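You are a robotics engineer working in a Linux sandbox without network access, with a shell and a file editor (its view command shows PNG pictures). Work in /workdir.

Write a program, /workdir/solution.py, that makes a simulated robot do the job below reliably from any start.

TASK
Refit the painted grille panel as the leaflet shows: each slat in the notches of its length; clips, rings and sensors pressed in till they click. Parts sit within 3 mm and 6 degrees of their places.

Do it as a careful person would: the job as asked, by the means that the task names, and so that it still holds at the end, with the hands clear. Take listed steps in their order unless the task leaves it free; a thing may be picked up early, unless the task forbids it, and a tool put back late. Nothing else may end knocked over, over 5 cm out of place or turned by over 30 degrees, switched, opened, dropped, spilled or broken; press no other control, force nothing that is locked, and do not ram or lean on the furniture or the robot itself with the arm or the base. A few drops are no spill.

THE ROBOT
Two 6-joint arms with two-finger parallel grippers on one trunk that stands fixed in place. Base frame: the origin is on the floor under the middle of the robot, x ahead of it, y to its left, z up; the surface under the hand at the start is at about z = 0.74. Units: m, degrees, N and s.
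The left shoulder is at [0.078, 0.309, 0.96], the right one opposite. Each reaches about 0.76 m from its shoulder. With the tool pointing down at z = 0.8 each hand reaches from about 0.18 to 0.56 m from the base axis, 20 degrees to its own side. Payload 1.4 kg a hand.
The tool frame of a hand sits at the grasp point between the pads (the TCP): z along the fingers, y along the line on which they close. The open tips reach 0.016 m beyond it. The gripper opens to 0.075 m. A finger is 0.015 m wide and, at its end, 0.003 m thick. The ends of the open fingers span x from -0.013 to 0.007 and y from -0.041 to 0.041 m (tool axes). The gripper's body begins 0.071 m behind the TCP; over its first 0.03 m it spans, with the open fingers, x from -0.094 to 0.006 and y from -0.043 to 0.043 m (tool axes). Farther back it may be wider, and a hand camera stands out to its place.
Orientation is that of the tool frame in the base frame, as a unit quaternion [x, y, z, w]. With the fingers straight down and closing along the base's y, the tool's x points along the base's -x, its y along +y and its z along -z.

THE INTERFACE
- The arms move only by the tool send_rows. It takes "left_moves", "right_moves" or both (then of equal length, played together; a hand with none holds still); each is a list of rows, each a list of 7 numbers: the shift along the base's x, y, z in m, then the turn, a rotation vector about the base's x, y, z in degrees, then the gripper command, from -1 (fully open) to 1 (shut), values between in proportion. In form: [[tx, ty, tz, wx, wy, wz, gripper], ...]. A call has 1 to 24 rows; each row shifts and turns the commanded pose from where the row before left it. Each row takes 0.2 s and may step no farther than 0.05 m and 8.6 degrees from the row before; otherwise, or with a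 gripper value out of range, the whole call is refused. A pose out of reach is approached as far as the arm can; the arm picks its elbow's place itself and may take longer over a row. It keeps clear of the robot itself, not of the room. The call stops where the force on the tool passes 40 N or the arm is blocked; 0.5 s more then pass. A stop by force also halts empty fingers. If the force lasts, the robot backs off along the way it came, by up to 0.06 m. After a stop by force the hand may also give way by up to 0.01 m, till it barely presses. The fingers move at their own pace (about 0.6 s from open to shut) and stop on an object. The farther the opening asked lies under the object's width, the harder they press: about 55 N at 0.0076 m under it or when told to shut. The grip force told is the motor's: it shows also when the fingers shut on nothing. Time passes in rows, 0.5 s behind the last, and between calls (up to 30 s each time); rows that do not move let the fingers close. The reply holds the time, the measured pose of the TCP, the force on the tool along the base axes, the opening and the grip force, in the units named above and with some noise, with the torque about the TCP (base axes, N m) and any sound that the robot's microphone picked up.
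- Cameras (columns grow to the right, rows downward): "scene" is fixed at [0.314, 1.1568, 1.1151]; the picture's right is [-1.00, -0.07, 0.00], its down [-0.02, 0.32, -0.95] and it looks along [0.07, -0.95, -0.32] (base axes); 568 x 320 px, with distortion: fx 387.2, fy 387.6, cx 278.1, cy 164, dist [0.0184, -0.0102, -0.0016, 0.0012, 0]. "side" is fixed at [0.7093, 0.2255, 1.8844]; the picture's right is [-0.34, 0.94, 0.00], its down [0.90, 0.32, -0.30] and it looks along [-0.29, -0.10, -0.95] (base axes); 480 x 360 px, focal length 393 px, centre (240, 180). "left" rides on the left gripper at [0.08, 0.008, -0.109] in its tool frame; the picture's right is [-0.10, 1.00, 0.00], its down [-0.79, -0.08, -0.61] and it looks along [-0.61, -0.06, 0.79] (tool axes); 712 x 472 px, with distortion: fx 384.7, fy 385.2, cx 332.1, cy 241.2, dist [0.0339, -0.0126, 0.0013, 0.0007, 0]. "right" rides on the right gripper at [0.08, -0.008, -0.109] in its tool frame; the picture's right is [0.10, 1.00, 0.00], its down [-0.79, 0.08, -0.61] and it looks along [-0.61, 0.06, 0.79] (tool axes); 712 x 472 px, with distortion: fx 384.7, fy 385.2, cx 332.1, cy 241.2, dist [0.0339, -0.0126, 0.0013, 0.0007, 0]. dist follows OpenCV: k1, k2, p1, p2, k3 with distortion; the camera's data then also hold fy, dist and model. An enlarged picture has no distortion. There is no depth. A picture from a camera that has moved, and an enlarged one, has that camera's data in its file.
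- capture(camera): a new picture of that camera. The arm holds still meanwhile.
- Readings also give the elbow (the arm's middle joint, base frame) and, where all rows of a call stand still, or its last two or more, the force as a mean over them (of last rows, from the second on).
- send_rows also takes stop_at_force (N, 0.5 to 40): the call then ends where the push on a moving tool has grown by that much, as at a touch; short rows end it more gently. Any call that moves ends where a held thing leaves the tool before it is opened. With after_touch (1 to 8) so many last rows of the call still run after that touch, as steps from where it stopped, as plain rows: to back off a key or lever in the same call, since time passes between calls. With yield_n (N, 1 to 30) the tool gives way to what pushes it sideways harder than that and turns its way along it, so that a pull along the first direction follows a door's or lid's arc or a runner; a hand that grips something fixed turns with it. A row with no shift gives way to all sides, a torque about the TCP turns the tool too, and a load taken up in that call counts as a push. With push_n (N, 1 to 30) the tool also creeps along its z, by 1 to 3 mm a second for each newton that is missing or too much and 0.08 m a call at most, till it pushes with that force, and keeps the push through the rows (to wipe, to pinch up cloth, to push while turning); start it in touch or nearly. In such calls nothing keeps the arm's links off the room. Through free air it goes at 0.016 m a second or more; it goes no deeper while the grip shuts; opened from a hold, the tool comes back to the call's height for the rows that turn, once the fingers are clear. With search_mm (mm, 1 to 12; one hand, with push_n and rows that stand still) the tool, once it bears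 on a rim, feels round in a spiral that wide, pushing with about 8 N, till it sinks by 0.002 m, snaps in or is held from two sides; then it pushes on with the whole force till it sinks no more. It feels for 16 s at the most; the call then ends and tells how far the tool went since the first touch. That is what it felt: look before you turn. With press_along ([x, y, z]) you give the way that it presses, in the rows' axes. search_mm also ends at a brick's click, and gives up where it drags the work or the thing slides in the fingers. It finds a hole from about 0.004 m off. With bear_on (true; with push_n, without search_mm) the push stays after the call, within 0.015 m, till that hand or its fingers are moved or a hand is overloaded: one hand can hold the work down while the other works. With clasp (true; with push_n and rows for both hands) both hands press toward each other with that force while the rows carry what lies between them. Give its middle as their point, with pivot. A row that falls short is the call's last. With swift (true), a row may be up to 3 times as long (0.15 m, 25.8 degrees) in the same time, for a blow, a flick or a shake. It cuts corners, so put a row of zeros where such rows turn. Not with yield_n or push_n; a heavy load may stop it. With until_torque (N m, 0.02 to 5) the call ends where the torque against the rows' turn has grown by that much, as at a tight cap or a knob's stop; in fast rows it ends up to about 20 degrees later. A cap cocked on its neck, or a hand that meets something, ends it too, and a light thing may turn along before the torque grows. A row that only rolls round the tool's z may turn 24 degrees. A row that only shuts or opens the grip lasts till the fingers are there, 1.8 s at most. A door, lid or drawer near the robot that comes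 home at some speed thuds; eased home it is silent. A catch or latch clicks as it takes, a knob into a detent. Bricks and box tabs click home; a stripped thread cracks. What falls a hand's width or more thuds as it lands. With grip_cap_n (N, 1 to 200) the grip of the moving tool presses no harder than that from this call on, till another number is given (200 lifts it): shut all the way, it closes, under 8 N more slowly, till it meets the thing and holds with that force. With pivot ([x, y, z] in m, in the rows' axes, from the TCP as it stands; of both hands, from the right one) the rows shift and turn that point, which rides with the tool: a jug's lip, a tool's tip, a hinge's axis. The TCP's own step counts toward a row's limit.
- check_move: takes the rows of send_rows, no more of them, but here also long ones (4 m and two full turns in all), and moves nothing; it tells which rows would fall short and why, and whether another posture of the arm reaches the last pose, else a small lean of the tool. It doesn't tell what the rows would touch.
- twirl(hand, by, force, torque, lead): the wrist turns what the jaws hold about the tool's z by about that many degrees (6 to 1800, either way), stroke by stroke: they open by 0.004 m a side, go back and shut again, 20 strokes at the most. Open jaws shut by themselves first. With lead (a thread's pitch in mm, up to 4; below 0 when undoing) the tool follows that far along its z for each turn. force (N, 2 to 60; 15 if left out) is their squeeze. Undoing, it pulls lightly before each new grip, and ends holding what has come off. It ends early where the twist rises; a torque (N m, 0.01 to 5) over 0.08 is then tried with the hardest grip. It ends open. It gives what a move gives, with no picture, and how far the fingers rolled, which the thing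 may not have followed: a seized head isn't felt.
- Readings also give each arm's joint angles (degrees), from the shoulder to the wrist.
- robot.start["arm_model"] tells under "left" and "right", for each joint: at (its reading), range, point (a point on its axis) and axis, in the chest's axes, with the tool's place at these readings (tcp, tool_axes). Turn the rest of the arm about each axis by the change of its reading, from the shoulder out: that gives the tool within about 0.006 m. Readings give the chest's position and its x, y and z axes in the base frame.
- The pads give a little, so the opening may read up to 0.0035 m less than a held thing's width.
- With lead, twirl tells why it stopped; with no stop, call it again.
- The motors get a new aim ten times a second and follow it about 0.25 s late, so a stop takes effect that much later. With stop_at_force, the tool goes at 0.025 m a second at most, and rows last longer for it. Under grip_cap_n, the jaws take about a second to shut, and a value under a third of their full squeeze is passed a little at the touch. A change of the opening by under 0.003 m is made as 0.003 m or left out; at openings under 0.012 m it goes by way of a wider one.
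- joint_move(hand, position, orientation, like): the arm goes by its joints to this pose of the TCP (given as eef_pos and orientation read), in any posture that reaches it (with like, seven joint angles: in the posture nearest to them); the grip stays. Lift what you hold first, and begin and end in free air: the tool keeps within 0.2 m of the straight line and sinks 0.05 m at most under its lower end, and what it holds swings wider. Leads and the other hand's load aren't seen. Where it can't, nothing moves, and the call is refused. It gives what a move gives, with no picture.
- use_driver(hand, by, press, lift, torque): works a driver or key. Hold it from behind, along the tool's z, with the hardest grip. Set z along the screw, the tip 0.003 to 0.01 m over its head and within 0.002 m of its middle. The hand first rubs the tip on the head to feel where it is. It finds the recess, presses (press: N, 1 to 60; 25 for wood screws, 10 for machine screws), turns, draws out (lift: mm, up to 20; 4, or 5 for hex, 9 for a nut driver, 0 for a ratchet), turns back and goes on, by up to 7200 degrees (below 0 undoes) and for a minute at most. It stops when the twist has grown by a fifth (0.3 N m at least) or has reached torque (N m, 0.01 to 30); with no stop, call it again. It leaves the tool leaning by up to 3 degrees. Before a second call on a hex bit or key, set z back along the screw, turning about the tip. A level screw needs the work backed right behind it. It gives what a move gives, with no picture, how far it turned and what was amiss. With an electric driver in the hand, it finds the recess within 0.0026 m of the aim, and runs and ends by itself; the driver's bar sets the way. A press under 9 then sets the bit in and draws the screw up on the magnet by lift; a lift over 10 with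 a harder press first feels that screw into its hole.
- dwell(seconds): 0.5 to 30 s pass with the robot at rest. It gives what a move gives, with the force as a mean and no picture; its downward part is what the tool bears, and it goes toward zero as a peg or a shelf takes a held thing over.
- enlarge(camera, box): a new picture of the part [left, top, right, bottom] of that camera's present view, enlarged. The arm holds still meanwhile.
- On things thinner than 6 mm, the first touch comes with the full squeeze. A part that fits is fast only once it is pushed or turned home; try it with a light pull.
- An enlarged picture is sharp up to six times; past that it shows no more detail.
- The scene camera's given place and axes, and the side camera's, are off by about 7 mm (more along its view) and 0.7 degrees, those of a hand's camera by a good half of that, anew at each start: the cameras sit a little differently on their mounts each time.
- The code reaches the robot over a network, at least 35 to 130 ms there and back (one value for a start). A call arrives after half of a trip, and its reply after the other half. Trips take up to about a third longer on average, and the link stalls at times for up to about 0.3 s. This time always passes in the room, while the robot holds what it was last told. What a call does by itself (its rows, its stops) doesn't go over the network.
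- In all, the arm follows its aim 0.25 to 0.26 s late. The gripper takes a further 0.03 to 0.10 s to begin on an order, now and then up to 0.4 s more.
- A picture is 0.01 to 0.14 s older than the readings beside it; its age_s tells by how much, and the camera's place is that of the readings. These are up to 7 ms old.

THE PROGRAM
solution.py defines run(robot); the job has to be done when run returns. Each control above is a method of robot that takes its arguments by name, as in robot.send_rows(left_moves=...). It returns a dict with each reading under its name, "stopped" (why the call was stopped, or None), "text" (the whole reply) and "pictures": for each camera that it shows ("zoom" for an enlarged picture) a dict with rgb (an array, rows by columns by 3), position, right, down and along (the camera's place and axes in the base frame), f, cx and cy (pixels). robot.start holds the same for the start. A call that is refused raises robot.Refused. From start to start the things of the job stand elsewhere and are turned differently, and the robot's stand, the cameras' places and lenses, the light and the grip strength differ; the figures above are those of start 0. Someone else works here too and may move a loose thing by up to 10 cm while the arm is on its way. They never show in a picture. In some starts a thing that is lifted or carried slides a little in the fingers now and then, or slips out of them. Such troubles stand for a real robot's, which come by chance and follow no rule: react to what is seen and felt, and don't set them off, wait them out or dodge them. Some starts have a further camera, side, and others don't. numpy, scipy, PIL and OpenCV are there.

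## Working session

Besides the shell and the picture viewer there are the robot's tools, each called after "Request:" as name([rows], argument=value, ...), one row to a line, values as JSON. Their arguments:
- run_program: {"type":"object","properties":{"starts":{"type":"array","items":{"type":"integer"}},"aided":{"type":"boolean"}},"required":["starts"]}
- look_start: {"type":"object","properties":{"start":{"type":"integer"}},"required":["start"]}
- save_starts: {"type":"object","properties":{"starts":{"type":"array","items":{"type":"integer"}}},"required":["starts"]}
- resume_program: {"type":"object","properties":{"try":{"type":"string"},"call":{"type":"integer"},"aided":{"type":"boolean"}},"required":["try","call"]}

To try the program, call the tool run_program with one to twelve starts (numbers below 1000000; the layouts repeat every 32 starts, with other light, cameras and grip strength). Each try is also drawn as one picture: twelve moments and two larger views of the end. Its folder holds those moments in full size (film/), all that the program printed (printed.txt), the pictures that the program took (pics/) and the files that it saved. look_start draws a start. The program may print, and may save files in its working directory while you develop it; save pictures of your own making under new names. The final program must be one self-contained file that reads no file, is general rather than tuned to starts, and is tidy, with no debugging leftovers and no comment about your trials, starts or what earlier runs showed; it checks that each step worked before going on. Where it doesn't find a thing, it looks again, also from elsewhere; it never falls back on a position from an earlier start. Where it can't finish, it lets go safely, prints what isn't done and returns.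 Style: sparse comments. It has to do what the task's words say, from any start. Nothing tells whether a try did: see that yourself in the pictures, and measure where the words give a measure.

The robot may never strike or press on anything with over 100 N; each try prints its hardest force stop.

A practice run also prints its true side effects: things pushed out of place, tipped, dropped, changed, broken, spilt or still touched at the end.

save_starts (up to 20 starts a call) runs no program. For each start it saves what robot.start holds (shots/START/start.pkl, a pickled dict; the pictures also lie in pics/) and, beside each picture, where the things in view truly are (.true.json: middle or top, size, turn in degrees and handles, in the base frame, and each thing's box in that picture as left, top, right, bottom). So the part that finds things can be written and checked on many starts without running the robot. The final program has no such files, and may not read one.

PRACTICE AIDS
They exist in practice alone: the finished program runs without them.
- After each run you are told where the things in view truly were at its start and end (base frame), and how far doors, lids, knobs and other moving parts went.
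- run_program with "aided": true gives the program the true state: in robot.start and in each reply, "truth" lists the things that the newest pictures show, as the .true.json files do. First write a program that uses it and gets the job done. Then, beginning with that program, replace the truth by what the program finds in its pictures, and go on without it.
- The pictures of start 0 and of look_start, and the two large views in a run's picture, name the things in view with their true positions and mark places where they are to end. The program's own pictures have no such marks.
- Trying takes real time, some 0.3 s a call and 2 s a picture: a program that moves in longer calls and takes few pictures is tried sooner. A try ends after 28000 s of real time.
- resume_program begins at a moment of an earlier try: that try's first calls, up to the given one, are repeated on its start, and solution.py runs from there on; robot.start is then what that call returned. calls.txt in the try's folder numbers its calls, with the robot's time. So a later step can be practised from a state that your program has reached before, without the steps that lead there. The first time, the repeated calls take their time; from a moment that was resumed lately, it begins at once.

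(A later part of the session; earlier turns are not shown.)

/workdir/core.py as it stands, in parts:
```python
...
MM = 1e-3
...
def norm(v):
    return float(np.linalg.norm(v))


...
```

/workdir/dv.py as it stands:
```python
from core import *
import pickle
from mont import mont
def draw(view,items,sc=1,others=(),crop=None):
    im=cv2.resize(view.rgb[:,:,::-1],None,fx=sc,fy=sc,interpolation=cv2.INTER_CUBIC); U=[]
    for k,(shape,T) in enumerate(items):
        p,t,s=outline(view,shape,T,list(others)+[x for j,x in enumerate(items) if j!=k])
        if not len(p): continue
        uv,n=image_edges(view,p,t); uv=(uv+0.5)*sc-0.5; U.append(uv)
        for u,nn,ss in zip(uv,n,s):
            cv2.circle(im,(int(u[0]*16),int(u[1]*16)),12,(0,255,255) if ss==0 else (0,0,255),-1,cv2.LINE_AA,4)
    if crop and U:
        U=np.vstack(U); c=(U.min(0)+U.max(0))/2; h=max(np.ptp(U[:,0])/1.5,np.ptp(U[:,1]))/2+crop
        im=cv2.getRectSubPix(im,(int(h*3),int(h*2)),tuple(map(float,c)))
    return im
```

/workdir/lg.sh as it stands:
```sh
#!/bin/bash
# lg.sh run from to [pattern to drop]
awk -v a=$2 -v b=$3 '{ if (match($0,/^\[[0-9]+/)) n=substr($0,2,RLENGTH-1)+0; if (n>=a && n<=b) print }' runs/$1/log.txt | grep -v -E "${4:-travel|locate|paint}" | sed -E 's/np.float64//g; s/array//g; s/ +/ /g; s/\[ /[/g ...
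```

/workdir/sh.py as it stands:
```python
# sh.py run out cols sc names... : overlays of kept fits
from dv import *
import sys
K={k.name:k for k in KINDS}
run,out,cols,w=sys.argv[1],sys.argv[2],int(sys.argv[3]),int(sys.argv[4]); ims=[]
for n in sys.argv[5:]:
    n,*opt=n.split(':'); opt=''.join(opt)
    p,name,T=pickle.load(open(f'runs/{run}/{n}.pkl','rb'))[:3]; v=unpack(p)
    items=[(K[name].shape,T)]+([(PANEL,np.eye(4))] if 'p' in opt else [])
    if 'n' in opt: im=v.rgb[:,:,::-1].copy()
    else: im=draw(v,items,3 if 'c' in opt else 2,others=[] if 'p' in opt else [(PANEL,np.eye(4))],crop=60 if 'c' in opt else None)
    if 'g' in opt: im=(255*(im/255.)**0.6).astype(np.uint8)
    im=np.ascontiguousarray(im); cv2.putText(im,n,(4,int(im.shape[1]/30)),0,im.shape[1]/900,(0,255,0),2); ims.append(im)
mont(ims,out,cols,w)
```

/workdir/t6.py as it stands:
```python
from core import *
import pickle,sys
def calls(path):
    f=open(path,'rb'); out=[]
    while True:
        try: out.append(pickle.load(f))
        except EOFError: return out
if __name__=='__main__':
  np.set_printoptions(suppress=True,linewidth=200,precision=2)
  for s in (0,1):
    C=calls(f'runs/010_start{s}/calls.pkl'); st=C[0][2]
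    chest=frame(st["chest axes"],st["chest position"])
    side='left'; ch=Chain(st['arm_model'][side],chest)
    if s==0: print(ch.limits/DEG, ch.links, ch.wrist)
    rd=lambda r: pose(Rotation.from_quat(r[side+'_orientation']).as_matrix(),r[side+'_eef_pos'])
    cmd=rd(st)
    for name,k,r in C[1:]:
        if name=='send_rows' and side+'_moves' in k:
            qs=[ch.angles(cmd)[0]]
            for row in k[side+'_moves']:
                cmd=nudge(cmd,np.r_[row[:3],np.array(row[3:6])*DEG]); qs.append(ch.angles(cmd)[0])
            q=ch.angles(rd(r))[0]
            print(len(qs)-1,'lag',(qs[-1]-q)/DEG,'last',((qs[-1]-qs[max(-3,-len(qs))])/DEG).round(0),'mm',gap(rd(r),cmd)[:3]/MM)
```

```bash
cd /workdir; W=130 ./lg.sh 014_start0 349 485 "travel|paint|present|at part|stock|costs|take |HEIGHT|found" | cut -d' ' -f1,3- | sed -E 's/yaw.*//; s/width.*//' | awk '/dip|sink/{printf("%s ",$0); next} {print}' | cut -c1-230 | head -60; python3 sh.py 014_start0 tmp/a.png 3 520 hold349:cg hold351:cg hold374:cg hold394:cg hold413:cg hold451:cg hold453:cg hold475:cg hold351:p
```

```text
[349 locate right doubt 3.3 score 0.0 0 off [0.0 0.0 0.0 0.0 0.0 0.]
[349 hold 0.93 51 [-0.4 -0.1 -0.9 -0.6 0.9 0.8] 
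[349 truth-est [4.7 0.2 2.1] z 0.773 tilt 90 est 90.8 
[349 put 0.0 (55, -1, 1)
[351 locate right doubt 2.8 score 0.94 126 off [-0.73 -2.16 -1.99 0.16 0.03 0.62]
[351 hold 0.85 52 [0.1 -0.0 -0.1 -0.1 0.1 0.1] 
[351 truth-est [2.3 2.2 3.3] z 0.795 tilt 1 est 0.9 
[355 dip 0 [0.0 0.] [-0.0 0.8 14.7 -0.1 0.2 0.] [356 sink 7.5 [1.3 -0.3 12.2 -0.4 -0.4 -0.4] [-3.6 -1.4 5.4] [357 truth-est [1.5 2.3 4.1] z 0.789 tilt 1 est 0.4 
[362 dip 1 [-0.4 0.] [-0.0 -0.8 13.6 0.0 0.2 -0.2] [363 sink 7.5 [2.0 0.7 12.0 0.3 -0.6 -0.5] [-1.0 -0.6 4.3] [364 truth-est [2.1 3.0 3.5] z 0.789 tilt 2 est 0.4 
[369 dip 2 [-0.4 0.] [-0.2 -0.3 13.5 0.3 -0.2 0.1] [370 sink 7.5 [1.9 0.3 12.1 0.2 -1.0 -0.] [-1.3 0.5 6.2] [371 truth-est [2.1 2.5 3.4] z 0.789 tilt 2 est 0.5 
[372 put 0.0 (55, -1, 2)
[374 locate right doubt 2.7 score 0.98 120 off [-0.6 -0.47 -0.49 -0.01 -0.05 0.23]
[374 hold 0.85 52 [-0.3 -0.0 0.4 0.0 0.2 -0.] 
[374 truth-est [1.7 2.5 4.] z 0.795 tilt 0 est 0.8 
[376 dip 3 [-0.4 0.] [-0.3 0.4 14.3 0.6 -0.0 0.1] [377 sink 7.5 [1.6 1.2 11.6 0.5 -1.0 -0.3] [-2.0 0.1 5.8] [378 truth-est [1.5 2.5 4.7] z 0.789 tilt 2 est 0.6 
[382 dip 4 [-0.4 0.] [-0.4 -0.1 14.6 -0.0 0.2 0.2] [383 sink 7.5 [-0.8 -0.4 11.4 -0.2 -0.3 0.1] [-4.1 -0.5 7.] [384 truth-est [1.9 2.9 4.7] z 0.789 tilt 1 est 0.4 
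[389 dip 5 [-0.8 1.2] [0.4 0.4 15.1 0.1 -0.0 0.2] [390 sink 7.5 [1.7 0.6 11.9 -0.0 -0.6 -0.1] [-2.6 -2.4 4.5] [391 truth-est [2.0 1.7 3.7] z 0.789 tilt 1 est 0.2 
[392 put 0.0 (55, -1, 2)
[394 locate right doubt 2.7 score 0.98 118 off [0.03 -0.27 -0.13 0.0 0.03 0.04]
[394 hold 0.87 51 [-0.2 0.0 0.3 0.0 0.0 -0.] 
[394 truth-est [1.1 2.9 3.4] z 0.794 tilt 0 est 0.7 
[398 dip 6 [-0.8 0.8] [-0.2 0.4 13.6 -0.0 0.1 0.1] [399 sink 7.5 [2.1 1.1 11.8 0.6 -0.7 -0.4] [-2.6 -2.0 3.7] [400 truth-est [2.2 3.0 4.3] z 0.789 tilt 1 est 0.4 
[404 dip 7 [-0.4 -1.2] [-0.3 -0.5 14.3 0.0 0.1 0.2] [405 sink 7.5 [2.3 1.4 11.8 0.3 -0.5 -0.] [-1.4 -2.6 2.] [406 truth-est [1.9 1.9 4.3] z 0.789 tilt 0 est 0.3 
[408 dip 8 [-1.2 0.8] [0.2 -0.2 15.0 -0.1 -0.1 0.] [409 sink 7.5 [-0.2 0.6 12.2 0.2 -0.2 0.1] [-0.2 0.0 1.1] [410 truth-est [3.8 0.2 3.8] z 0.789 tilt 0 est 0.3 
[411 put 0.0 (55, -1, 2)
[413 locate right doubt 2.6 score 0.98 119 off [0.15 0.17 0.33 0.03 -0.06 0.02]
[413 hold 0.92 51 [-0.3 0.0 0.4 0.0 -0.1 -0.] 
[413 truth-est [0.5 2.8 3.9] z 0.797 tilt 0 est 0.5 
[415 dip 9 [-0.8 -1.6] [0.2 -0.2 14.2 -0.1 0.1 -0.1] [416 sink 7.5 [2.2 2.1 12.2 0.5 -0.7 -0.3] [-0.5 -0.8 3.5] [417 truth-est [1.7 2.4 3.9] z 0.789 tilt 1 est 0.6 
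[420 dip 10 [-0.8 -1.6] [0.0 -0.3 14.8 -0.0 0.2 0.] [421 sink 7.5 [-0.2 0.6 12.2 0.1 0.0 0.3] [-0.4 0.1 2.7] [422 truth-est [1.0 1.8 3.9] z 0.789 tilt 1 est 0.5 
[427 dip 11 [0.0 -2.4] [-0.2 -0.5 14.4 0.0 -0.0 -0.3] [428 sink 7.5 [2.0 0.4 11.9 0.2 -0.9 -0.4] [-3.9 -4.1 5.1] [429 truth-est [1.1 2.8 3.6] z 0.789 tilt 0 est 0.4 
[430 TROUBLE a push clip won't go in
[435 TROUBLE a push clip was put back
[435 truth-est [7.6 -0.8 3.] z 0.75 tilt 90 est 91.4 
[437 locate right doubt 3.0 score 0.0 0 off [0.0 0.0 0.0 0.0 0.0 0.]
[439 locate right doubt 3.1 score 0.97 23 off [1.49 -0.93 1.38 0.02 -0.36 -0.34]
[441 locate right doubt 3.5 score 0.82 90 off [3.4 -2.2 -1.18 0.25 -0.64 -0.8]
[444 locate right doubt 3.1 score 0.0 0 off [0.0 0.0 0.0 0.0 0.0 0.]
[444 spot push clip 0.93 (0.93, 1.0, 71) moved [1.0 1.0 0.] False
[449 gripped 17.3
[451 locate right doubt 3.1 score 0.0 0 off [0.0 0.0 0.0 0.0 0.0 0.]
[451 hold 0.87 43 [-1.9 -0.1 -1.6 0.1 -0.1 -0.2] 
[451 truth-est [5.8 -1.8 3.1] z 0.773 tilt 90 est 91.5 
[451 put 0.2 (57, 0, 20)
[453 locate right doubt 2.7 score 0.94 130 off [0.16 -1.33 -1.13 -0.04 -0.01 0.55]
[453 hold 0.9 34 [0.1 0.0 0.0 -0.0 -1.2 0.1] 
[453 truth-est [0.8 3.1 4.1] z 0.796 tilt 3 est 0.4 
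[456 dip 0 [0.0 0.] [-0.2 0.5 14.1 -0.1 0.2 0.1] [457 sink 7.5 [1.8 0.6 11.9 0.3 -0.4 -0.3] [-3.2 -1.9 6.] [458 truth-est [1.5 3.5 4.4] z 0.789 tilt 3 est 0.3 
[463 dip 1 [-0.4 0.] [0.8 1.0 15.8 0.0 -0.2 -0.2] [464 sink 7.5 [1.7 0.9 11.8 -0.1 -0.8 -0.5] [-3.5 -3.3 5.8] [465 truth-est [1.6 3.3 3.6] z 0.789 tilt 3 est 0.3 
[470 dip 2 [-0.4 0.] [-0.3 -0.3 14.1 -0.0 0.1 -0.2] [471 sink 7.5 [1.9 0.8 11.5 0.4 -0.9 -0.1] [-3.7 -2.1 7.2] [472 truth-est [1.5 2.9 4.3] z 0.789 tilt 3 est 0.5 
[473 put 0.2 (56, 0, 20)
[475 locate right doubt 2.6 score 0.96 132 off [0.78 -0.92 -0.52 -0.09 -0.01 0.01]
[475 hold 0.94 41 [-0.1 0.0 -0.2 -0.0 -1.6 0.1] 
[475 truth-est [0.9 3.8 4.4] z 0.796 tilt 2 est 1.0 
[477 dip 3 [-0.4 0.] [0.1 -0.4 14.0 0.0 0.4 -0.] [478 sink 7.5 [1.9 1.6 11.3 0.6 -0.6 -0.1] [-3.4 -1.9 5.] [479 truth-est [1.9 3.9 4.7] z 0.789 tilt 1 est 0.6 
[484 dip 4 [-0.4 0.] [0.4 -0.7 13.9 0.1 -0.0 0.1] [485 sink 7.5 [-0.7 -1.2 6.3 -0.5 0.1 0.1] [0.1 -0.6 1.8] 
```

View /workdir/tmp/a.png

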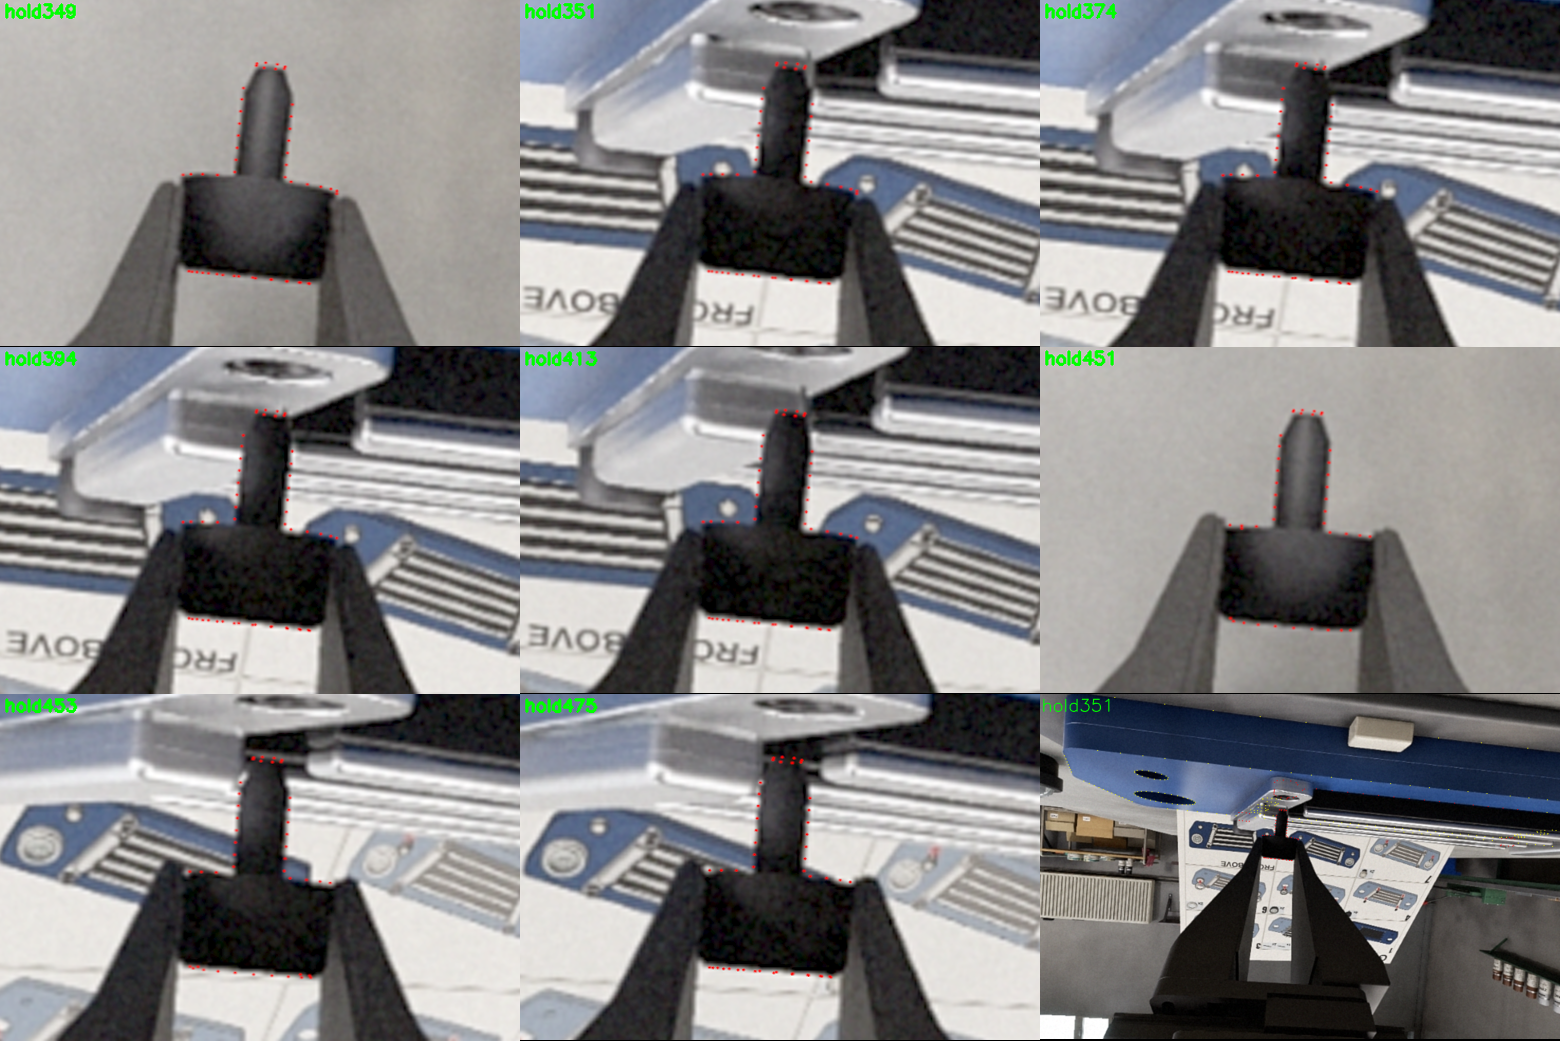

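```bash
cd /workdir; cat > t19.py <<'E'
import re,sys,numpy as np
np.set_printoptions(suppress=True,linewidth=200,precision=1)
def vec(s): return np.array([float(x) for x in s.split()])
for run in sys.argv[1:]:
    print('==',run); L=open(f'runs/{run}/log.txt').read().split('\n'); first=None
    for i,l in enumerate(L):
        body=l.split('] ',1)[-1]; V=re.findall(r'\[([-0-9. e]+)\]',body)
        if body.startswith('put '): att=re.findall(r'\((.*)\)',body)[-1]
        if body.startswith('locate'): loc=body.split('score')[1].split('off')[0]
        if body.startswith('hold'): hl=loc+body.split()[-1]
        if body.strip().startswith('dip'): dip=int(body.split()[1]); aim=vec(V[0]); s=None
        if body.strip().startswith('sink') and s is None: s=vec(V[0])
        if body.startswith('HEIGHT') and not V: kind=body[7:].rsplit(' ',1)[0]; h=float(body.split()[-1]); te=vec(re.findall(r'\[([-0-9. e]+)\]',L[i+1].split('] ',1)[1])[0]) if 'truth' in L[i+1] else None; last=vec(re.findall(r'\[([-0-9. e]+)\]',[x for x in L[i-4:i] if 'sink' in x][-1].split('] ',1)[1])[0])
        if body.strip().startswith('pushed') or body.startswith('SITS fog light ['):
            if 'truth' in L[i+1] and te is not None:
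                t2=vec(re.findall(r'\[([-0-9. e]+)\]',L[i+1].split('] ',1)[1])[0]); yaw=np.radians(float(att.split(',')[2]))
                e=(aim+last[:2]); R=np.array([[np.cos(yaw),np.sin(yaw)],[-np.sin(yaw),np.cos(yaw)]])
                print(l.split()[0],kind[:14].ljust(14),att.ljust(14),'dips',dip+1,hl,'est at bottom (fwd,side)',R@e,'truth bias',R@(te-t2)[:2],round((te-t2)[2],1)); te=None
E
python3 t19.py 014_start{0,1,4,5}
```

```text
== 014_start0
[257 push clip      56, -1, 1      dips 1  0.94 44 True est at bottom (fwd,side) [-0.2 -0.6] truth bias [0.3 1.5] -0.3
[316 push clip      59, -1, 72     dips 5  0.86 47 True est at bottom (fwd,side) [-1.  2.] truth bias [ 1.1 -2.1] 1.2
[496 push clip      56, 0, 20      dips 5  0.96 132 True est at bottom (fwd,side) [-0.5 -0.5] truth bias [0.5 0.5] 1.2
[539 push clip      53, 0, 1       dips 1  0.98 49 True est at bottom (fwd,side) [0.  0.3] truth bias [ 1.  -0.4] -0.5
[563 fog light      -1, 0, -80     dips 1  0.93 80 True est at bottom (fwd,side) [ 0.2 -0. ] truth bias [-0.2 -0.1] -0.9
[585 fog light      17, 0, 30      dips 1  0.94 84 True est at bottom (fwd,side) [-0.  -0.1] truth bias [0.1 0.3] -0.4
[608 fog light ring 18, 0, 30      dips 1  0.95 54 True est at bottom (fwd,side) [-0.9  0.6] truth bias [ 1.  -0.6] -0.3
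[641 fog light ring 0, 0, 30       dips 1  0.97 34 False est at bottom (fwd,side) [-0.2  0.2] truth bias [ 1.  -0.8] 0.8
[671 parking sensor 23, 0, 0       dips 1  0.93 63 True est at bottom (fwd,side) [0.2 0.1] truth bias [ 0.8 -0.2] -1.1
[699 parking sensor 0, 0, 10       dips 1  0.9 78 True est at bottom (fwd,side) [ 0.6 -0.2] truth bias [ 0.4 -0.1] -0.3
== 014_start1
[282 push clip      60, 0, 10      dips 3  0.91 110 True est at bottom (fwd,side) [-0.3  0.2] truth bias [ 0.2 -0.3] -0.1
[351 push clip      -53, 0, -148   dips 1  0.89 147 True est at bottom (fwd,side) [-0.9  0.8] truth bias [ 0.5 -0.7] -0.7
[422 push clip      55, -1, 0      dips 5  0.98 43 True est at bottom (fwd,side) [-0.5 -0.8] truth bias [0.5 0.7] 0.8
[474 push clip      55, 0, 0       dips 2  0.99 49 True est at bottom (fwd,side) [-0.5  1.1] truth bias [ 0.6 -1.2] -0.5
[500 fog light      32, 0, 20      dips 1  0.9 70 True est at bottom (fwd,side) [-0.3  0.5] truth bias [ 0.6 -0.5] -0.5
[527 fog light      37, 0, 0       dips 1  0.94 44 True est at bottom (fwd,side) [0.6 0.4] truth bias [-0.7 -0.2] -1.0
[558 fog light ring 15, 0, 30      dips 1  0.97 28 False est at bottom (fwd,side) [0.4 1.1] truth bias [-0.5 -1. ] 1.2
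[584 fog light ring 18, 0, 20      dips 1  0.93 51 True est at bottom (fwd,side) [-0.5  0.7] truth bias [ 0.3 -1.5] -0.7
[612 parking sensor -1, 0, 0       dips 1  0.93 62 True est at bottom (fwd,side) [0.4 0.1] truth bias [-0.5 -0.2] -0.1
[685 parking sensor 26, 0, -80     dips 7  0.94 30 False est at bottom (fwd,side) [0.5 1.4] truth bias [-0.5 -1.3] -1.2
== 014_start4
[308 push clip      54, 0, 0       dips 2  0.98 117 True est at bottom (fwd,side) [-0.7 -1.4] truth bias [0.6 1.6] -1.7
[372 push clip      55, 0, 0       dips 1  0.98 115 True est at bottom (fwd,side) [-0.3  0.6] truth bias [ 1.2 -0.7] -1.0
[498 push clip      54, 1, -1      dips 9  0.99 46 True est at bottom (fwd,side) [-2.5 -0.3] truth bias [2.5 0.4] -0.7
[622 push clip      59, 1, 18      dips 12  0.0 0 False est at bottom (fwd,side) [-3.3  0.1] truth bias [3.8 0.9] -1.0
[646 fog light      0, 0, 0        dips 1  0.98 46 True est at bottom (fwd,side) [ 1.  -0.3] truth bias [-1.1  0.4] 0.9
[671 fog light      35, 0, 0       dips 1  0.97 60 True est at bottom (fwd,side) [ 1.  -0.3] truth bias [-1.   0.3] -0.6
[699 fog light ring 0, 0, 50       dips 1  0.98 37 False est at bottom (fwd,side) [ 1.1 -0.1] truth bias [-0.9  0.2] -0.2
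[725 fog light ring -1, 0, 60      dips 1  0.94 98 True est at bottom (fwd,side) [-0.3  0.4] truth bias [-0.4  0.5] -0.8
[751 parking sensor 0, 0, 0        dips 1  0.95 68 True est at bottom (fwd,side) [-0.4  0.1] truth bias [ 0.3 -0.2] -0.2
[835 parking sensor 1, 0, -150     dips 9  0.98 40 True est at bottom (fwd,side) [2.  0.5] truth bias [-2.  -0.2] 1.3
== 014_start5
[1094 push clip      56, 2, -3      dips 1  0.99 46 True est at bottom (fwd,side) [0.6 0.6] truth bias [-0.5 -0.7] 1.2
[1135 push clip      56, 0, 0       dips 1  0.99 116 True est at bottom (fwd,side) [-0.7 -0.5] truth bias [0.7 0.5] 1.1
[1170 push clip      -37, 0, 180    dips 1  0.96 94 True est at bottom (fwd,side) [-0.9 -0.1] truth bias [1.  1.5] -0.9
[1215 push clip      57, 0, 0       dips 1  0.99 39 False est at bottom (fwd,side) [1.9 1.3] truth bias [-2.3 -1.9] -0.3
[1243 fog light      -1, 0, 0       dips 1  0.97 42 True est at bottom (fwd,side) [0. 0.] truth bias [-0.3  0.1] 0.9
[1266 fog light      0, 0, 0        dips 1  0.97 52 True est at bottom (fwd,side) [0.5 0.3] truth bias [ 0.6 -0.3] 0.4
[1289 fog light ring 0, 0, 0        dips 1  0.98 27 False est at bottom (fwd,side) [ 1.2 -0.3] truth bias [-1.2  0.2] 0.8
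[1317 fog light ring 27, 0, 0       dips 1  0.92 34 False est at bottom (fwd,side) [ 1.3 -1.1] truth bias [-2.5  1. ] 1.0
[1346 parking sensor 0, 2, 0        dips 1  0.93 59 True est at bottom (fwd,side) [0.7 0.5] truth bias [-1.1  0.2] 0.5
[1577 parking sensor 0, 0, 50       dips 1  0.85 114 True est at bottom (fwd,side) [ 0.1 -0.6] truth bias [-0.2  0.7] 0.2
```

```bash
cd /workdir; cat > t20.py <<'E'
from t6 import *
np.set_printoptions(suppress=True,linewidth=220,precision=2)
run,name,lo,hi,end=sys.argv[1],sys.argv[2],*map(int,sys.argv[3:6])
C=calls(f'runs/{run}/calls.pkl')
def things(n):
    t=C[n][2].get('truth'); t=t['things'] if isinstance(t,dict) else t
    return [x for x in t if x['name']==name]
side=[k for k in C[end][1] if k.endswith('_moves')][0][:-6]
tcp=np.array(C[end][2][side+'_eef_pos'])
fin=min(things(end),key=lambda t:norm(np.array(t['centre'])-tcp)); print(fin)
c=np.array(fin['centre'])
for n in range(lo,hi+1):
    nm,k,r=C[n]
    if nm!='send_rows' or side+'_moves' not in k: continue
    t=min(things(n),key=lambda t:norm(np.array(t['centre'])-c))
    print(n,len(k[side+'_moves']),((np.array(t['centre'])-c)/MM).round(1),t['tilt'],'read',((np.array(r[side+'_eef_pos'])-tcp)/MM).round(1),'F',r[side+'_contact_force'],'M',r[side+'_torque'])
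E
python3 t20.py 014_start0 "push clip" 352 400 487;python3 t20.py 014_start0 "push clip" 476 488 487
```

```text
{'name': 'push clip', 'centre': [0.424, 0.105, 0.778], 'size': [0.019, 0.019, 0.025], 'yaw': -147.0, 'tilt': 2, 'foot_top_z': [0.765, 0.791]}
352 1 [ 5. -3. 14.] 1 read [-0.1  2.6 17.7] F [0.0, -2.1, -0.3] M [0.05, 0.02, 0.0]
353 1 [ 4. -2. 13.] 1 read [-1.5  3.  17. ] F [-0.4, 0.3, 0.4] M [-0.01, -0.02, 0.03]
354 1 [ 4. -2. 12.] 1 read [-1.1  2.6 16.3] F [-0.6, -1.6, 0.6] M [-0.03, 0.0, -0.01]
355 1 [ 4. -1. 12.] 1 read [-0.8  4.  17. ] F [1.0, 1.1, -0.9] M [0.01, -0.01, 0.03]
356 8 [ 4. -1. 11.] 1 read [ 0.5  3.  14.5] F [-3.6, -1.4, 5.4] M [-0.03, 0.07, 0.03]
357 1 [ 4. -1. 11.] 1 read [ 0.7  2.8 14.9] F [-1.0, -0.1, 2.4] M [-0.04, 0.0, 0.01]
358 1 [ 3. -1. 11.] 1 read [-0.9  3.2 15.7] F [-2.0, -2.8, 0.7] M [0.02, -0.04, -0.04]
359 1 [ 3. -1. 13.] 1 read [-0.9  3.2 18.4] F [0.2, 2.0, -0.8] M [0.0, -0.01, -0.01]
360 1 [ 2. -1. 12.] 1 read [-1.8  3.4 17.2] F [0.2, 3.3, -0.2] M [-0.02, -0.01, 0.03]
361 1 [ 3.  0. 13.] 1 read [-1.2  4.3 17.6] F [0.7, 1.2, -0.3] M [-0.02, -0.01, 0.03]
362 1 [ 2. -1. 11.] 1 read [-1.2  2.4 15.8] F [0.6, 0.7, -0.5] M [-0.02, 0.03, -0.01]
363 8 [ 5.  1. 11.] 2 read [ 0.7  4.  14.2] F [-1.0, -0.6, 4.3] M [-0.04, 0.06, 0.01]
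364 1 [ 5.  1. 11.] 2 read [ 1.   3.9 15.4] F [0.9, 1.5, 0.7] M [0.01, -0.02, -0.02]
365 1 [ 3. -2. 11.] 1 read [-0.4  2.3 15.9] F [0.8, -1.3, -1.0] M [0.01, -0.02, -0.04]
366 1 [ 2.  0. 13.] 1 read [-1.3  3.2 17.9] F [-0.6, -0.2, -1.8] M [0.01, -0.04, -0.06]
367 1 [ 2.  0. 12.] 1 read [-1.9  3.5 17. ] F [0.0, 0.5, -0.1] M [-0.01, -0.04, 0.01]
368 1 [ 2.  1. 13.] 1 read [-1.2  3.9 17.4] F [-0.8, -1.8, 0.1] M [0.02, -0.01, 0.04]
369 1 [ 2. -1. 11.] 1 read [-1.4  2.9 15.7] F [0.9, 2.6, -1.7] M [0.0, 0.0, 0.01]
370 8 [ 5.  1. 11.] 2 read [ 0.7  3.6 14.3] F [-1.3, 0.5, 6.2] M [-0.04, 0.06, 0.02]
371 1 [ 5.  0. 11.] 2 read [ 0.9  3.4 15.4] F [1.0, 1.6, 0.6] M [-0.04, -0.03, 0.01]
372 1 [ 3. -2. 11.] 1 read [-0.7  1.8 16.4] F [0.4, -0.8, -1.5] M [-0.01, -0.04, -0.02]
373 1 [ 2.  0. 17.] 0 read [-1.3  3.4 21.8] F [0.7, 2.7, -0.8] M [-0.03, -0.07, 0.0]
375 1 [ 2.  0. 16.] 0 read [-1.1  3.4 20.7] F [0.0, -0.1, 1.0] M [-0.06, -0.02, -0.03]
376 1 [ 2.  0. 12.] 1 read [-1.4  3.5 16.8] F [-0.1, -0.6, 0.0] M [0.03, 0.02, 0.01]
377 8 [ 4.  1. 11.] 2 read [ 0.4  4.4 14.1] F [-2.0, 0.1, 5.8] M [-0.08, 0.09, 0.02]
378 1 [ 4.  1. 11.] 2 read [ 0.7  4.4 14.5] F [-1.7, -1.3, 1.4] M [0.03, -0.01, 0.01]
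379 1 [ 4.  0. 11.] 1 read [ 0.   3.5 15.9] F [0.2, 1.8, -0.8] M [0.03, -0.02, -0.02]
380 1 [ 2. -2. 13.] 1 read [-1.7  2.5 18.3] F [1.0, 4.0, -1.0] M [0.03, -0.04, -0.01]
381 1 [ 2.  0. 14.] 0 read [-1.2  3.7 18.3] F [-0.9, -0.9, 1.1] M [0.0, 0.02, -0.05]
382 1 [ 2.  0. 13.] 0 read [-1.4  3.  17.1] F [0.0, -0.2, 1.0] M [-0.05, 0.01, -0.02]
383 8 [ 2.  0. 11.] 1 read [-1.9  2.8 13.9] F [-4.1, -0.5, 7.0] M [-0.02, 0.09, 0.0]
384 1 [ 2.  0. 11.] 1 read [-1.5  3.1 14.6] F [-3.0, 0.4, 3.5] M [0.03, 0.03, -0.03]
385 1 [ 2. -1. 11.] 0 read [-1.6  3.2 15.8] F [-0.6, -0.6, -1.1] M [0.0, -0.04, -0.01]
386 1 [ 2.  0. 14.] 0 read [-1.5  3.8 19.1] F [-0.5, 0.0, -1.2] M [-0.01, -0.05, -0.01]
387 1 [ 1.  1. 12.] 0 read [-2.1  4.  16.8] F [1.2, 1.4, -1.6] M [-0.05, 0.0, -0.01]
388 1 [ 3.  2. 13.] 1 read [-1.   5.2 17.7] F [-1.6, -2.5, 1.2] M [0.03, 0.01, 0.01]
389 1 [ 3.  1. 13.] 0 read [-1.1  4.7 17.7] F [-1.1, -2.6, 0.0] M [0.07, 0.02, 0.0]
390 8 [ 4.  2. 11.] 1 read [ 0.2  5.  14.5] F [-2.6, -2.4, 4.5] M [0.03, 0.09, -0.03]
391 1 [ 4.  1. 11.] 1 read [ 0.3  5.3 15.6] F [1.2, 2.4, 0.4] M [-0.03, -0.04, -0.02]
392 1 [ 3.  0. 12.] 1 read [-0.4  3.7 16.7] F [-0.9, -2.0, -0.1] M [0.02, -0.05, -0.05]
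393 1 [ 2.  0. 16.] 0 read [-1.3  3.5 21.2] F [0.2, -0.3, -0.9] M [-0.04, -0.01, 0.01]
395 1 [ 2.  0. 16.] 0 read [-1.9  3.6 20.8] F [0.2, 0.3, -0.2] M [0.0, -0.02, -0.01]
396 1 [ 2.  0. 14.] 0 read [-2.2  3.9 18.4] F [-0.7, 0.6, 1.3] M [-0.03, 0.02, 0.01]
397 1 [ 2.  0. 12.] 0 read [-1.7  4.  16. ] F [-0.8, -1.8, 0.9] M [-0.04, -0.07, 0.02]
398 1 [ 2.  0. 12.] 0 read [-2.1  4.5 16.4] F [-0.2, -1.5, -0.8] M [0.02, -0.02, 0.0]
399 8 [ 4.  2. 11.] 1 read [ 0.1  5.3 14.5] F [-2.6, -2.0, 3.7] M [0.04, 0.06, -0.01]
400 1 [ 4.  2. 11.] 1 read [-0.2  5.2 15.2] F [-0.5, -2.0, 1.2] M [0.02, -0.04, 0.0]
{'name': 'push clip', 'centre': [0.424, 0.105, 0.778], 'size': [0.019, 0.019, 0.025], 'yaw': -147.0, 'tilt': 2, 'foot_top_z': [0.765, 0.791]}
476 1 [ 0.  1. 16.] 0 read [-0.7  0.6 16.8] F [-1.9, -2.7, 0.9] M [-0.02, -0.06, 0.02]
477 1 [ 1.  1. 13.] 0 read [ 0.1  0.2 13.5] F [-0.3, -0.8, 1.6] M [-0.02, 0.04, -0.02]
478 8 [ 4.  3. 11.] 1 read [ 1.8  2.2 10.8] F [-3.4, -1.9, 5.0] M [-0.02, 0.05, 0.01]
479 1 [ 4.  3. 11.] 1 read [ 2.   2.7 11.7] F [-0.8, -1.2, 1.5] M [0.0, -0.03, -0.02]
480 1 [ 2.  0. 11.] 0 read [ 0.3  0.6 12.5] F [0.8, 0.7, -1.7] M [0.0, -0.03, 0.03]
481 1 [ 1.  0. 14.] 0 read [-0.4  0.1 15.4] F [-0.8, -0.1, -1.0] M [0.04, -0.01, -0.01]
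482 1 [ 0.  1. 13.] 0 read [-0.4  0.5 14.8] F [0.2, 2.2, 0.1] M [-0.03, -0.02, 0.0]
483 1 [ 2.  2. 14.] 1 read [ 0.3  1.7 15.2] F [-0.8, 0.1, 0.0] M [0.02, 0.03, 0.01]
484 1 [ 1.  0. 13.] 0 read [ 0.4 -0.2 13.4] F [0.5, 0.3, 0.2] M [-0.02, 0.01, 0.03]
485 8 [0. 0. 5.] 0 read [-0.8 -0.6  5.7] F [0.1, -0.6, 1.8] M [-0.04, 0.02, -0.03]
486 8 [0. 0. 2.] 0 read [-0.6 -0.8  2.6] F [0.1, -0.5, 0.6] M [-0.03, 0.04, 0.0]
487 8 [0. 0. 0.] 2 read [0. 0. 0.] F [-2.1, -2.1, 3.2] M [0.02, 0.02, 0.01]
488 1 [ 0.  0. -1.] 0 read [0.4 0.4 0.7] F [1.2, -0.9, 0.5] M [-0.03, -0.02, -0.01]
```

```bash
cd /workdir; for a in "1 280 345" "4 212 260" "4 309 330" "4 374 395"; do set -- $a; echo == $a; W=150 ./lg.sh 014_start$1 $2 $3 "travel|locate|present|stock|found|dip|sink|HEIGHT|truth|heard" | cut -d' ' -f1,3- | sed -E 's/push clip//; s/miss.*//' | head -42; done
```

```text
== 1 280 345
[282 pushed [-1.4 0.1 -3.0 -0.1 0.2 -0.1] True [5.2 -0.9 18.1]
[284 costs [[11.8, 4.7, 9.7], [inf, inf, inf], [inf, 15.3, inf]] 0 1 0
[284 take left  cost 4.7 tilt (35, 0, -114) 
[286 spot  0.86 (0.86, 1.0, 53) moved [3.5 9.7 0.7] False
[286 TROUBLE a  can't be reached as planned
[286 costs [[11.1, 4.8, 9.6], [inf, inf, inf], [inf, 15.3, inf]] 0 1 1
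[286 take right  cost 4.8 tilt (39, 0, 64) 
[290 spot  0.91 (0.91, 1.0, 52) moved [-3.8 -11.5 -0.] True
[290 take right  cost 8.7 tilt (-31, 0, 96) 
[292 spot  0.9 (0.9, 1.0, 71) moved [-0.7 -0.7 1.9] False
[292 take right  cost 8.8 tilt (-32, 0, 97) 
[295 at part [-0.3 0.3 0.7 0.2 0.0 0.1]
[296 gripped 19.1
[298 SLID? 0.1 54 0.16 47
[298 hold 0.1 54 [0.1 0.4 0.4 0.0 0.0 -0.1] width 19.1 False
[298 TROUBLE a  lies askew in the fingers
[303 TROUBLE a  was put back
[309 costs [[inf, inf, inf], [12.9, 4.7, 13.7], [inf, 15.3, inf]] 1 1 0
[309 take left  cost 4.7 tilt (36, 0, -115) 
[313 spot  0.88 (0.88, 1.0, 52) moved [4.6 12.3 -0.2] False
[313 TROUBLE a  can't be reached as planned
[313 costs [[inf, inf, inf], [10.9, 4.8, 9.4], [inf, 15.3, inf]] 1 1 1
[313 take right  cost 4.8 tilt (38, 0, 64) 
[317 spot  0.88 (0.88, 1.0, 53) moved [-5.0 -12.4 -0.3] True
[317 TROUBLE a  can't be reached as planned
[317 costs [[inf, inf, inf], [11.9, 7.6, 14.9], [inf, 15.3, inf]] 1 1 0
[317 take left  cost 7.6 tilt (36, 8, -121) 
[321 spot  0.85 (0.85, 1.0, 52) moved [4.6 12.6 0.1] False
[321 take left  cost 11.1 tilt (-29, 0, -162) 
[323 spot  0.94 (0.94, 1.0, 70) moved [-4.7 -10.9 2.2] False
[323 take left  cost 7.6 tilt (36, 8, -121) 
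[325 spot  0.86 (0.86, 1.0, 55) moved [-1.2 -0.6 0.1] False
[325 take left  cost 7.6 tilt (37, 8, -121) 
[329 at part [-0.7 0.5 -0.0 0.1 0.0 0.2]
[330 gripped 17.4
[332 hold 0.98 16 [-1.6 0.2 0.3 -0.1 0.7 -0.1] width 17.4 False
[332 put 0.2 (-53, 0, -148)
[334 hold 0.77 9 [-0.1 -0.0 -0.1 0.0 -0.1 0.] width 17.4 True
[344 push left 0.0 (0, 0, 70)
== 4 212 260
[212 SITS side trim [(0.84, 271, (1.0)), (0.84, 271, (1.0))] 1.0 [True, True]
[212 costs [[11.2, 11.2, 11.2, 11.2], [2.7, 3.6, 2.7, 2.7], [11.7, 14.9, 10.2, inf], [8.4, 8.4, 8.4, 8.4]] 1 2 1
[212 take right  cost 2.7 tilt (-28, 0, -80) 
[215 spot  0.87 (0.87, 1.0, 67) moved [-1.1 0.4 1.3] True
[215 take right  cost 11.4 tilt (-30, -12, -100) 
[217 spot  0.88 (0.88, 1.0, 73) moved [0.1 -0.1 1.1] True
[217 take right  cost 11.5 tilt (-31, -12, -100) 
[222 at part [-0.5 -0.8 -1.7 -0.1 -0.0 0.3]
[223 gripped 0.0
[225 TROUBLE a  wasn't gripped
[232 costs [[11.2, 11.2, 11.2, 11.2], [15.9, inf, 15.4, inf], [11.7, 15.0, 10.2, inf], [8.4, 8.4, 8.4, 8.4]] 3 3 1
[232 take right  cost 8.4 tilt (-34, 0, 92) 
[236 spot  0.83 (0.83, 1.0, 69) moved [-0.6 -3.5 2.2] False
[236 take right  cost 8.4 tilt (-35, 0, 91) 
[239 at part [-0.3 0.4 -0.1 0.2 0.1 0.1]
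[240 gripped 18.9
[242 SLID? 0.07 50 0.15 44
[242 hold 0.07 50 [0.0 0.1 -0.1 0.1 0.9 -0.1] width 18.9 False
[242 TROUBLE a  lies askew in the fingers
[247 TROUBLE a  was put back
[253 costs [[11.2, 11.2, 11.2, 11.2], [15.9, inf, 15.4, inf], [2.2, 2.4, 2.2, 2.2], [11.3, 11.4, 10.7, 11.4]] 2 2 1
[253 take right  cost 2.2 tilt (-35, 0, -96) 
[255 spot  0.86 (0.86, 1.0, 69) moved [-3.2 -9.6 1.5] False
[255 TROUBLE a  can't be reached as planned
[255 costs [[11.2, 11.2, 11.2, 11.2], [15.9, inf, 15.4, inf], [17.5, inf, 15.9, inf], [11.3, 11.4, 10.7, 11.4]] 0 0 1
[255 staging left 168 inf 2.0 [-129.0 334.]
[255 staging right 168 3.2 2.0 [-114.0 -311.]
[255 take right  cost 0.2 tilt (-2, 0, -48) 
[257 spot  0.97 (0.97, 1.0, 70) moved [-1.6 -1.9 -0.] False
[257 take right  cost 0.2 tilt (-2, 0, -48) 
== 4 309 330
[310 costs [[inf, 15.4, inf], [inf, 15.9, inf], [8.4, 8.4, 8.4]] 2 2 1
[310 take right  cost 8.4 tilt (-34, 0, 91) 
[314 spot  0.85 (0.85, 1.0, 69) moved [0.1 -2.9 2.1] False
[314 take right  cost 8.4 tilt (-36, 0, 92) 
[318 at part [-0.2 -0.1 0.1 0.2 0.2 0.]
[319 gripped 19.0
[321 SLID? 0.09 49 0.14 45
[321 hold 0.09 49 [0.5 0.0 0.1 -0.0 -0.0 0.] width 19.0 False
[321 TROUBLE a  lies askew in the fingers
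[326 TROUBLE a  was put back
== 4 374 395
[374 costs [[inf, inf], [8.4, 8.4]] 1 1 1
[374 take right  cost 8.4 tilt (-34, 0, 91) 
[378 spot  0.88 (0.88, 1.0, 68) moved [-0.2 -3.2 2.] False
[378 take right  cost 10.9 tilt (-34, 0, 78) 
[380 spot  0.84 (0.84, 1.0, 68) moved [-0.2 -0.6 1.6] False
[380 take right  cost 10.9 tilt (-34, 0, 77) 
[385 at part [0.5 0.0 0.7 -0.3 0.1 -0.3]
[386 gripped 18.3
[388 SLID? 0.13 56 0.16 45
[388 hold 0.13 56 [-0.4 0.5 -0.2 0.0 0.8 -0.] width 18.3 False
[388 TROUBLE a  lies askew in the fingers
[393 TROUBLE a  was put back
```

```bash
cd /workdir; python3 sh.py 014_start4 tmp/a.png 3 520 hold242:cg hold321:cg hold388:cg spot$(ls runs/014_start4 | grep -oP "(?<=^spot)2(1[89]|2[0-3])" | tail -1):cg spot$(ls runs/014_start4 | grep -oP "(?<=^spot)23[0-9]" | tail -1):cg spot$(ls runs/014_start4 | grep -oP "(?<=^spot)31[0-9]" | tail -1):cg ../014_start1/hold298:cg hold242:g hold321:g
```

```text
Traceback (most recent call last):
  File "/workdir/sh.py", line 8, in <module>
    p,name,T=pickle.load(open(f'runs/{run}/{n}.pkl','rb'))[:3]; v=unpack(p)
                         ~~~~^^^^^^^^^^^^^^^^^^^^^^^^^^^^
FileNotFoundError: [Errno 2] No such file or directory: 'runs/014_start4/spot.pkl'
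```

View /workdir/tmp/a.png

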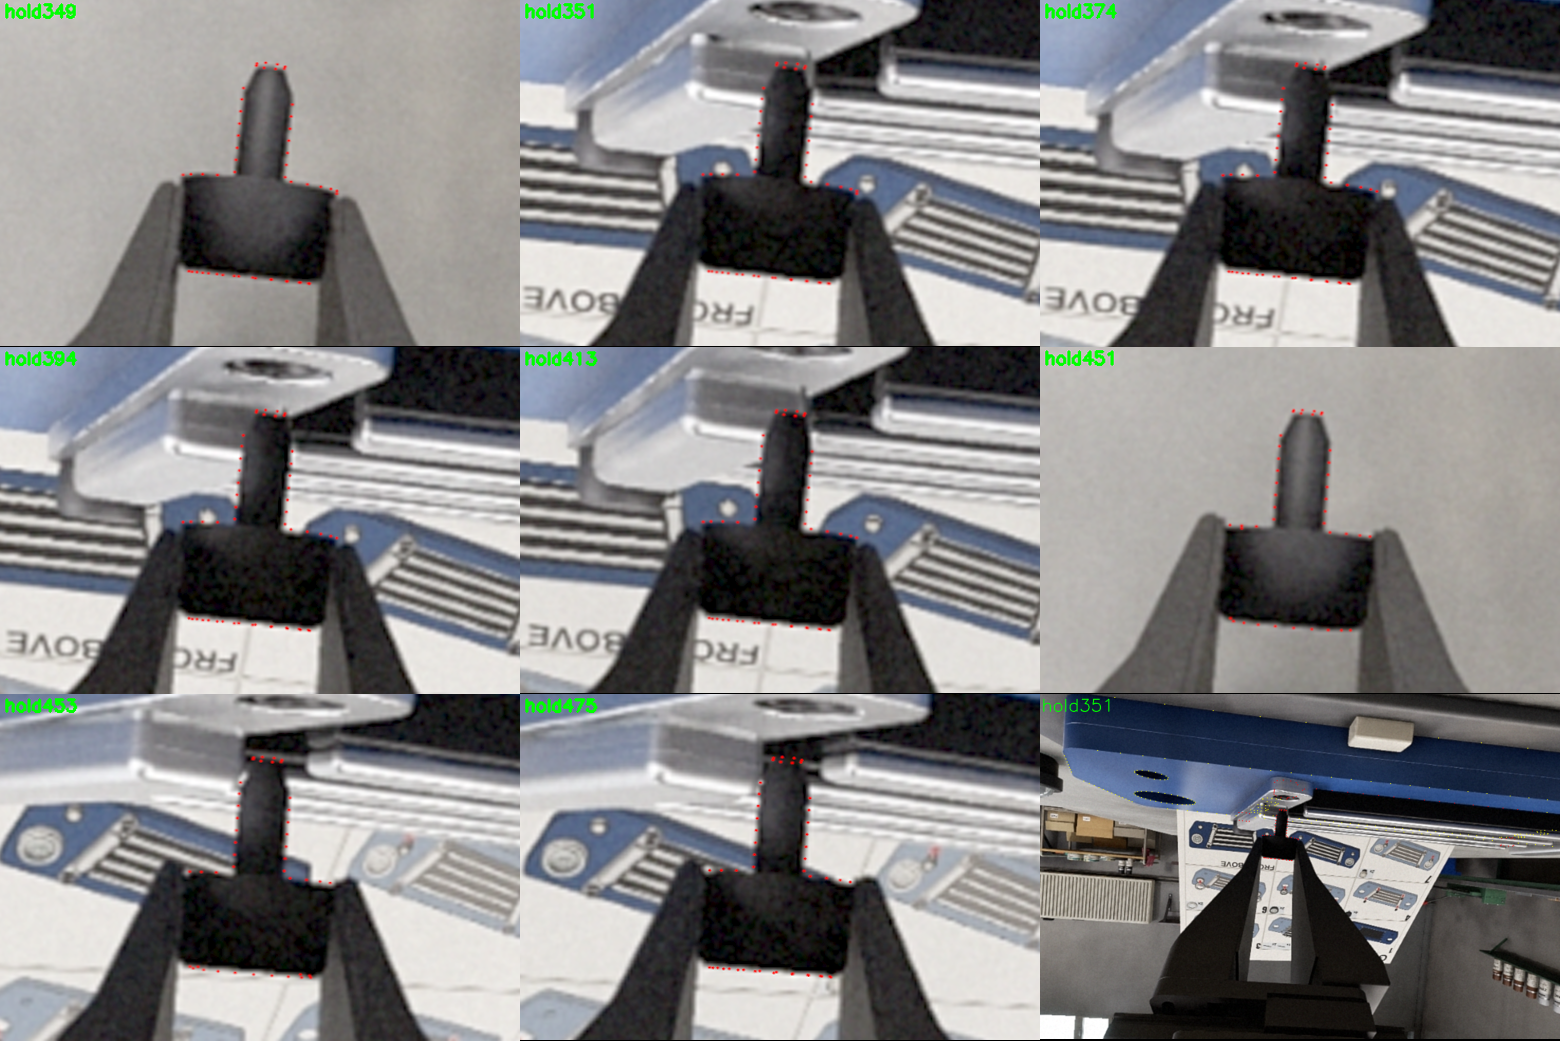

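```bash
cd /workdir; python3 sh.py 014_start4 tmp/a.png 4 390 spot215:cg spot217:cg spot236:cg hold242:cg spot314:cg hold321:cg spot380:cg hold388:cg ../014_start1/spot286:cg ../014_start1/spot292:cg ../014_start1/hold298:cg ../014_start1/spot313:cg
```

```text
(no output)
```

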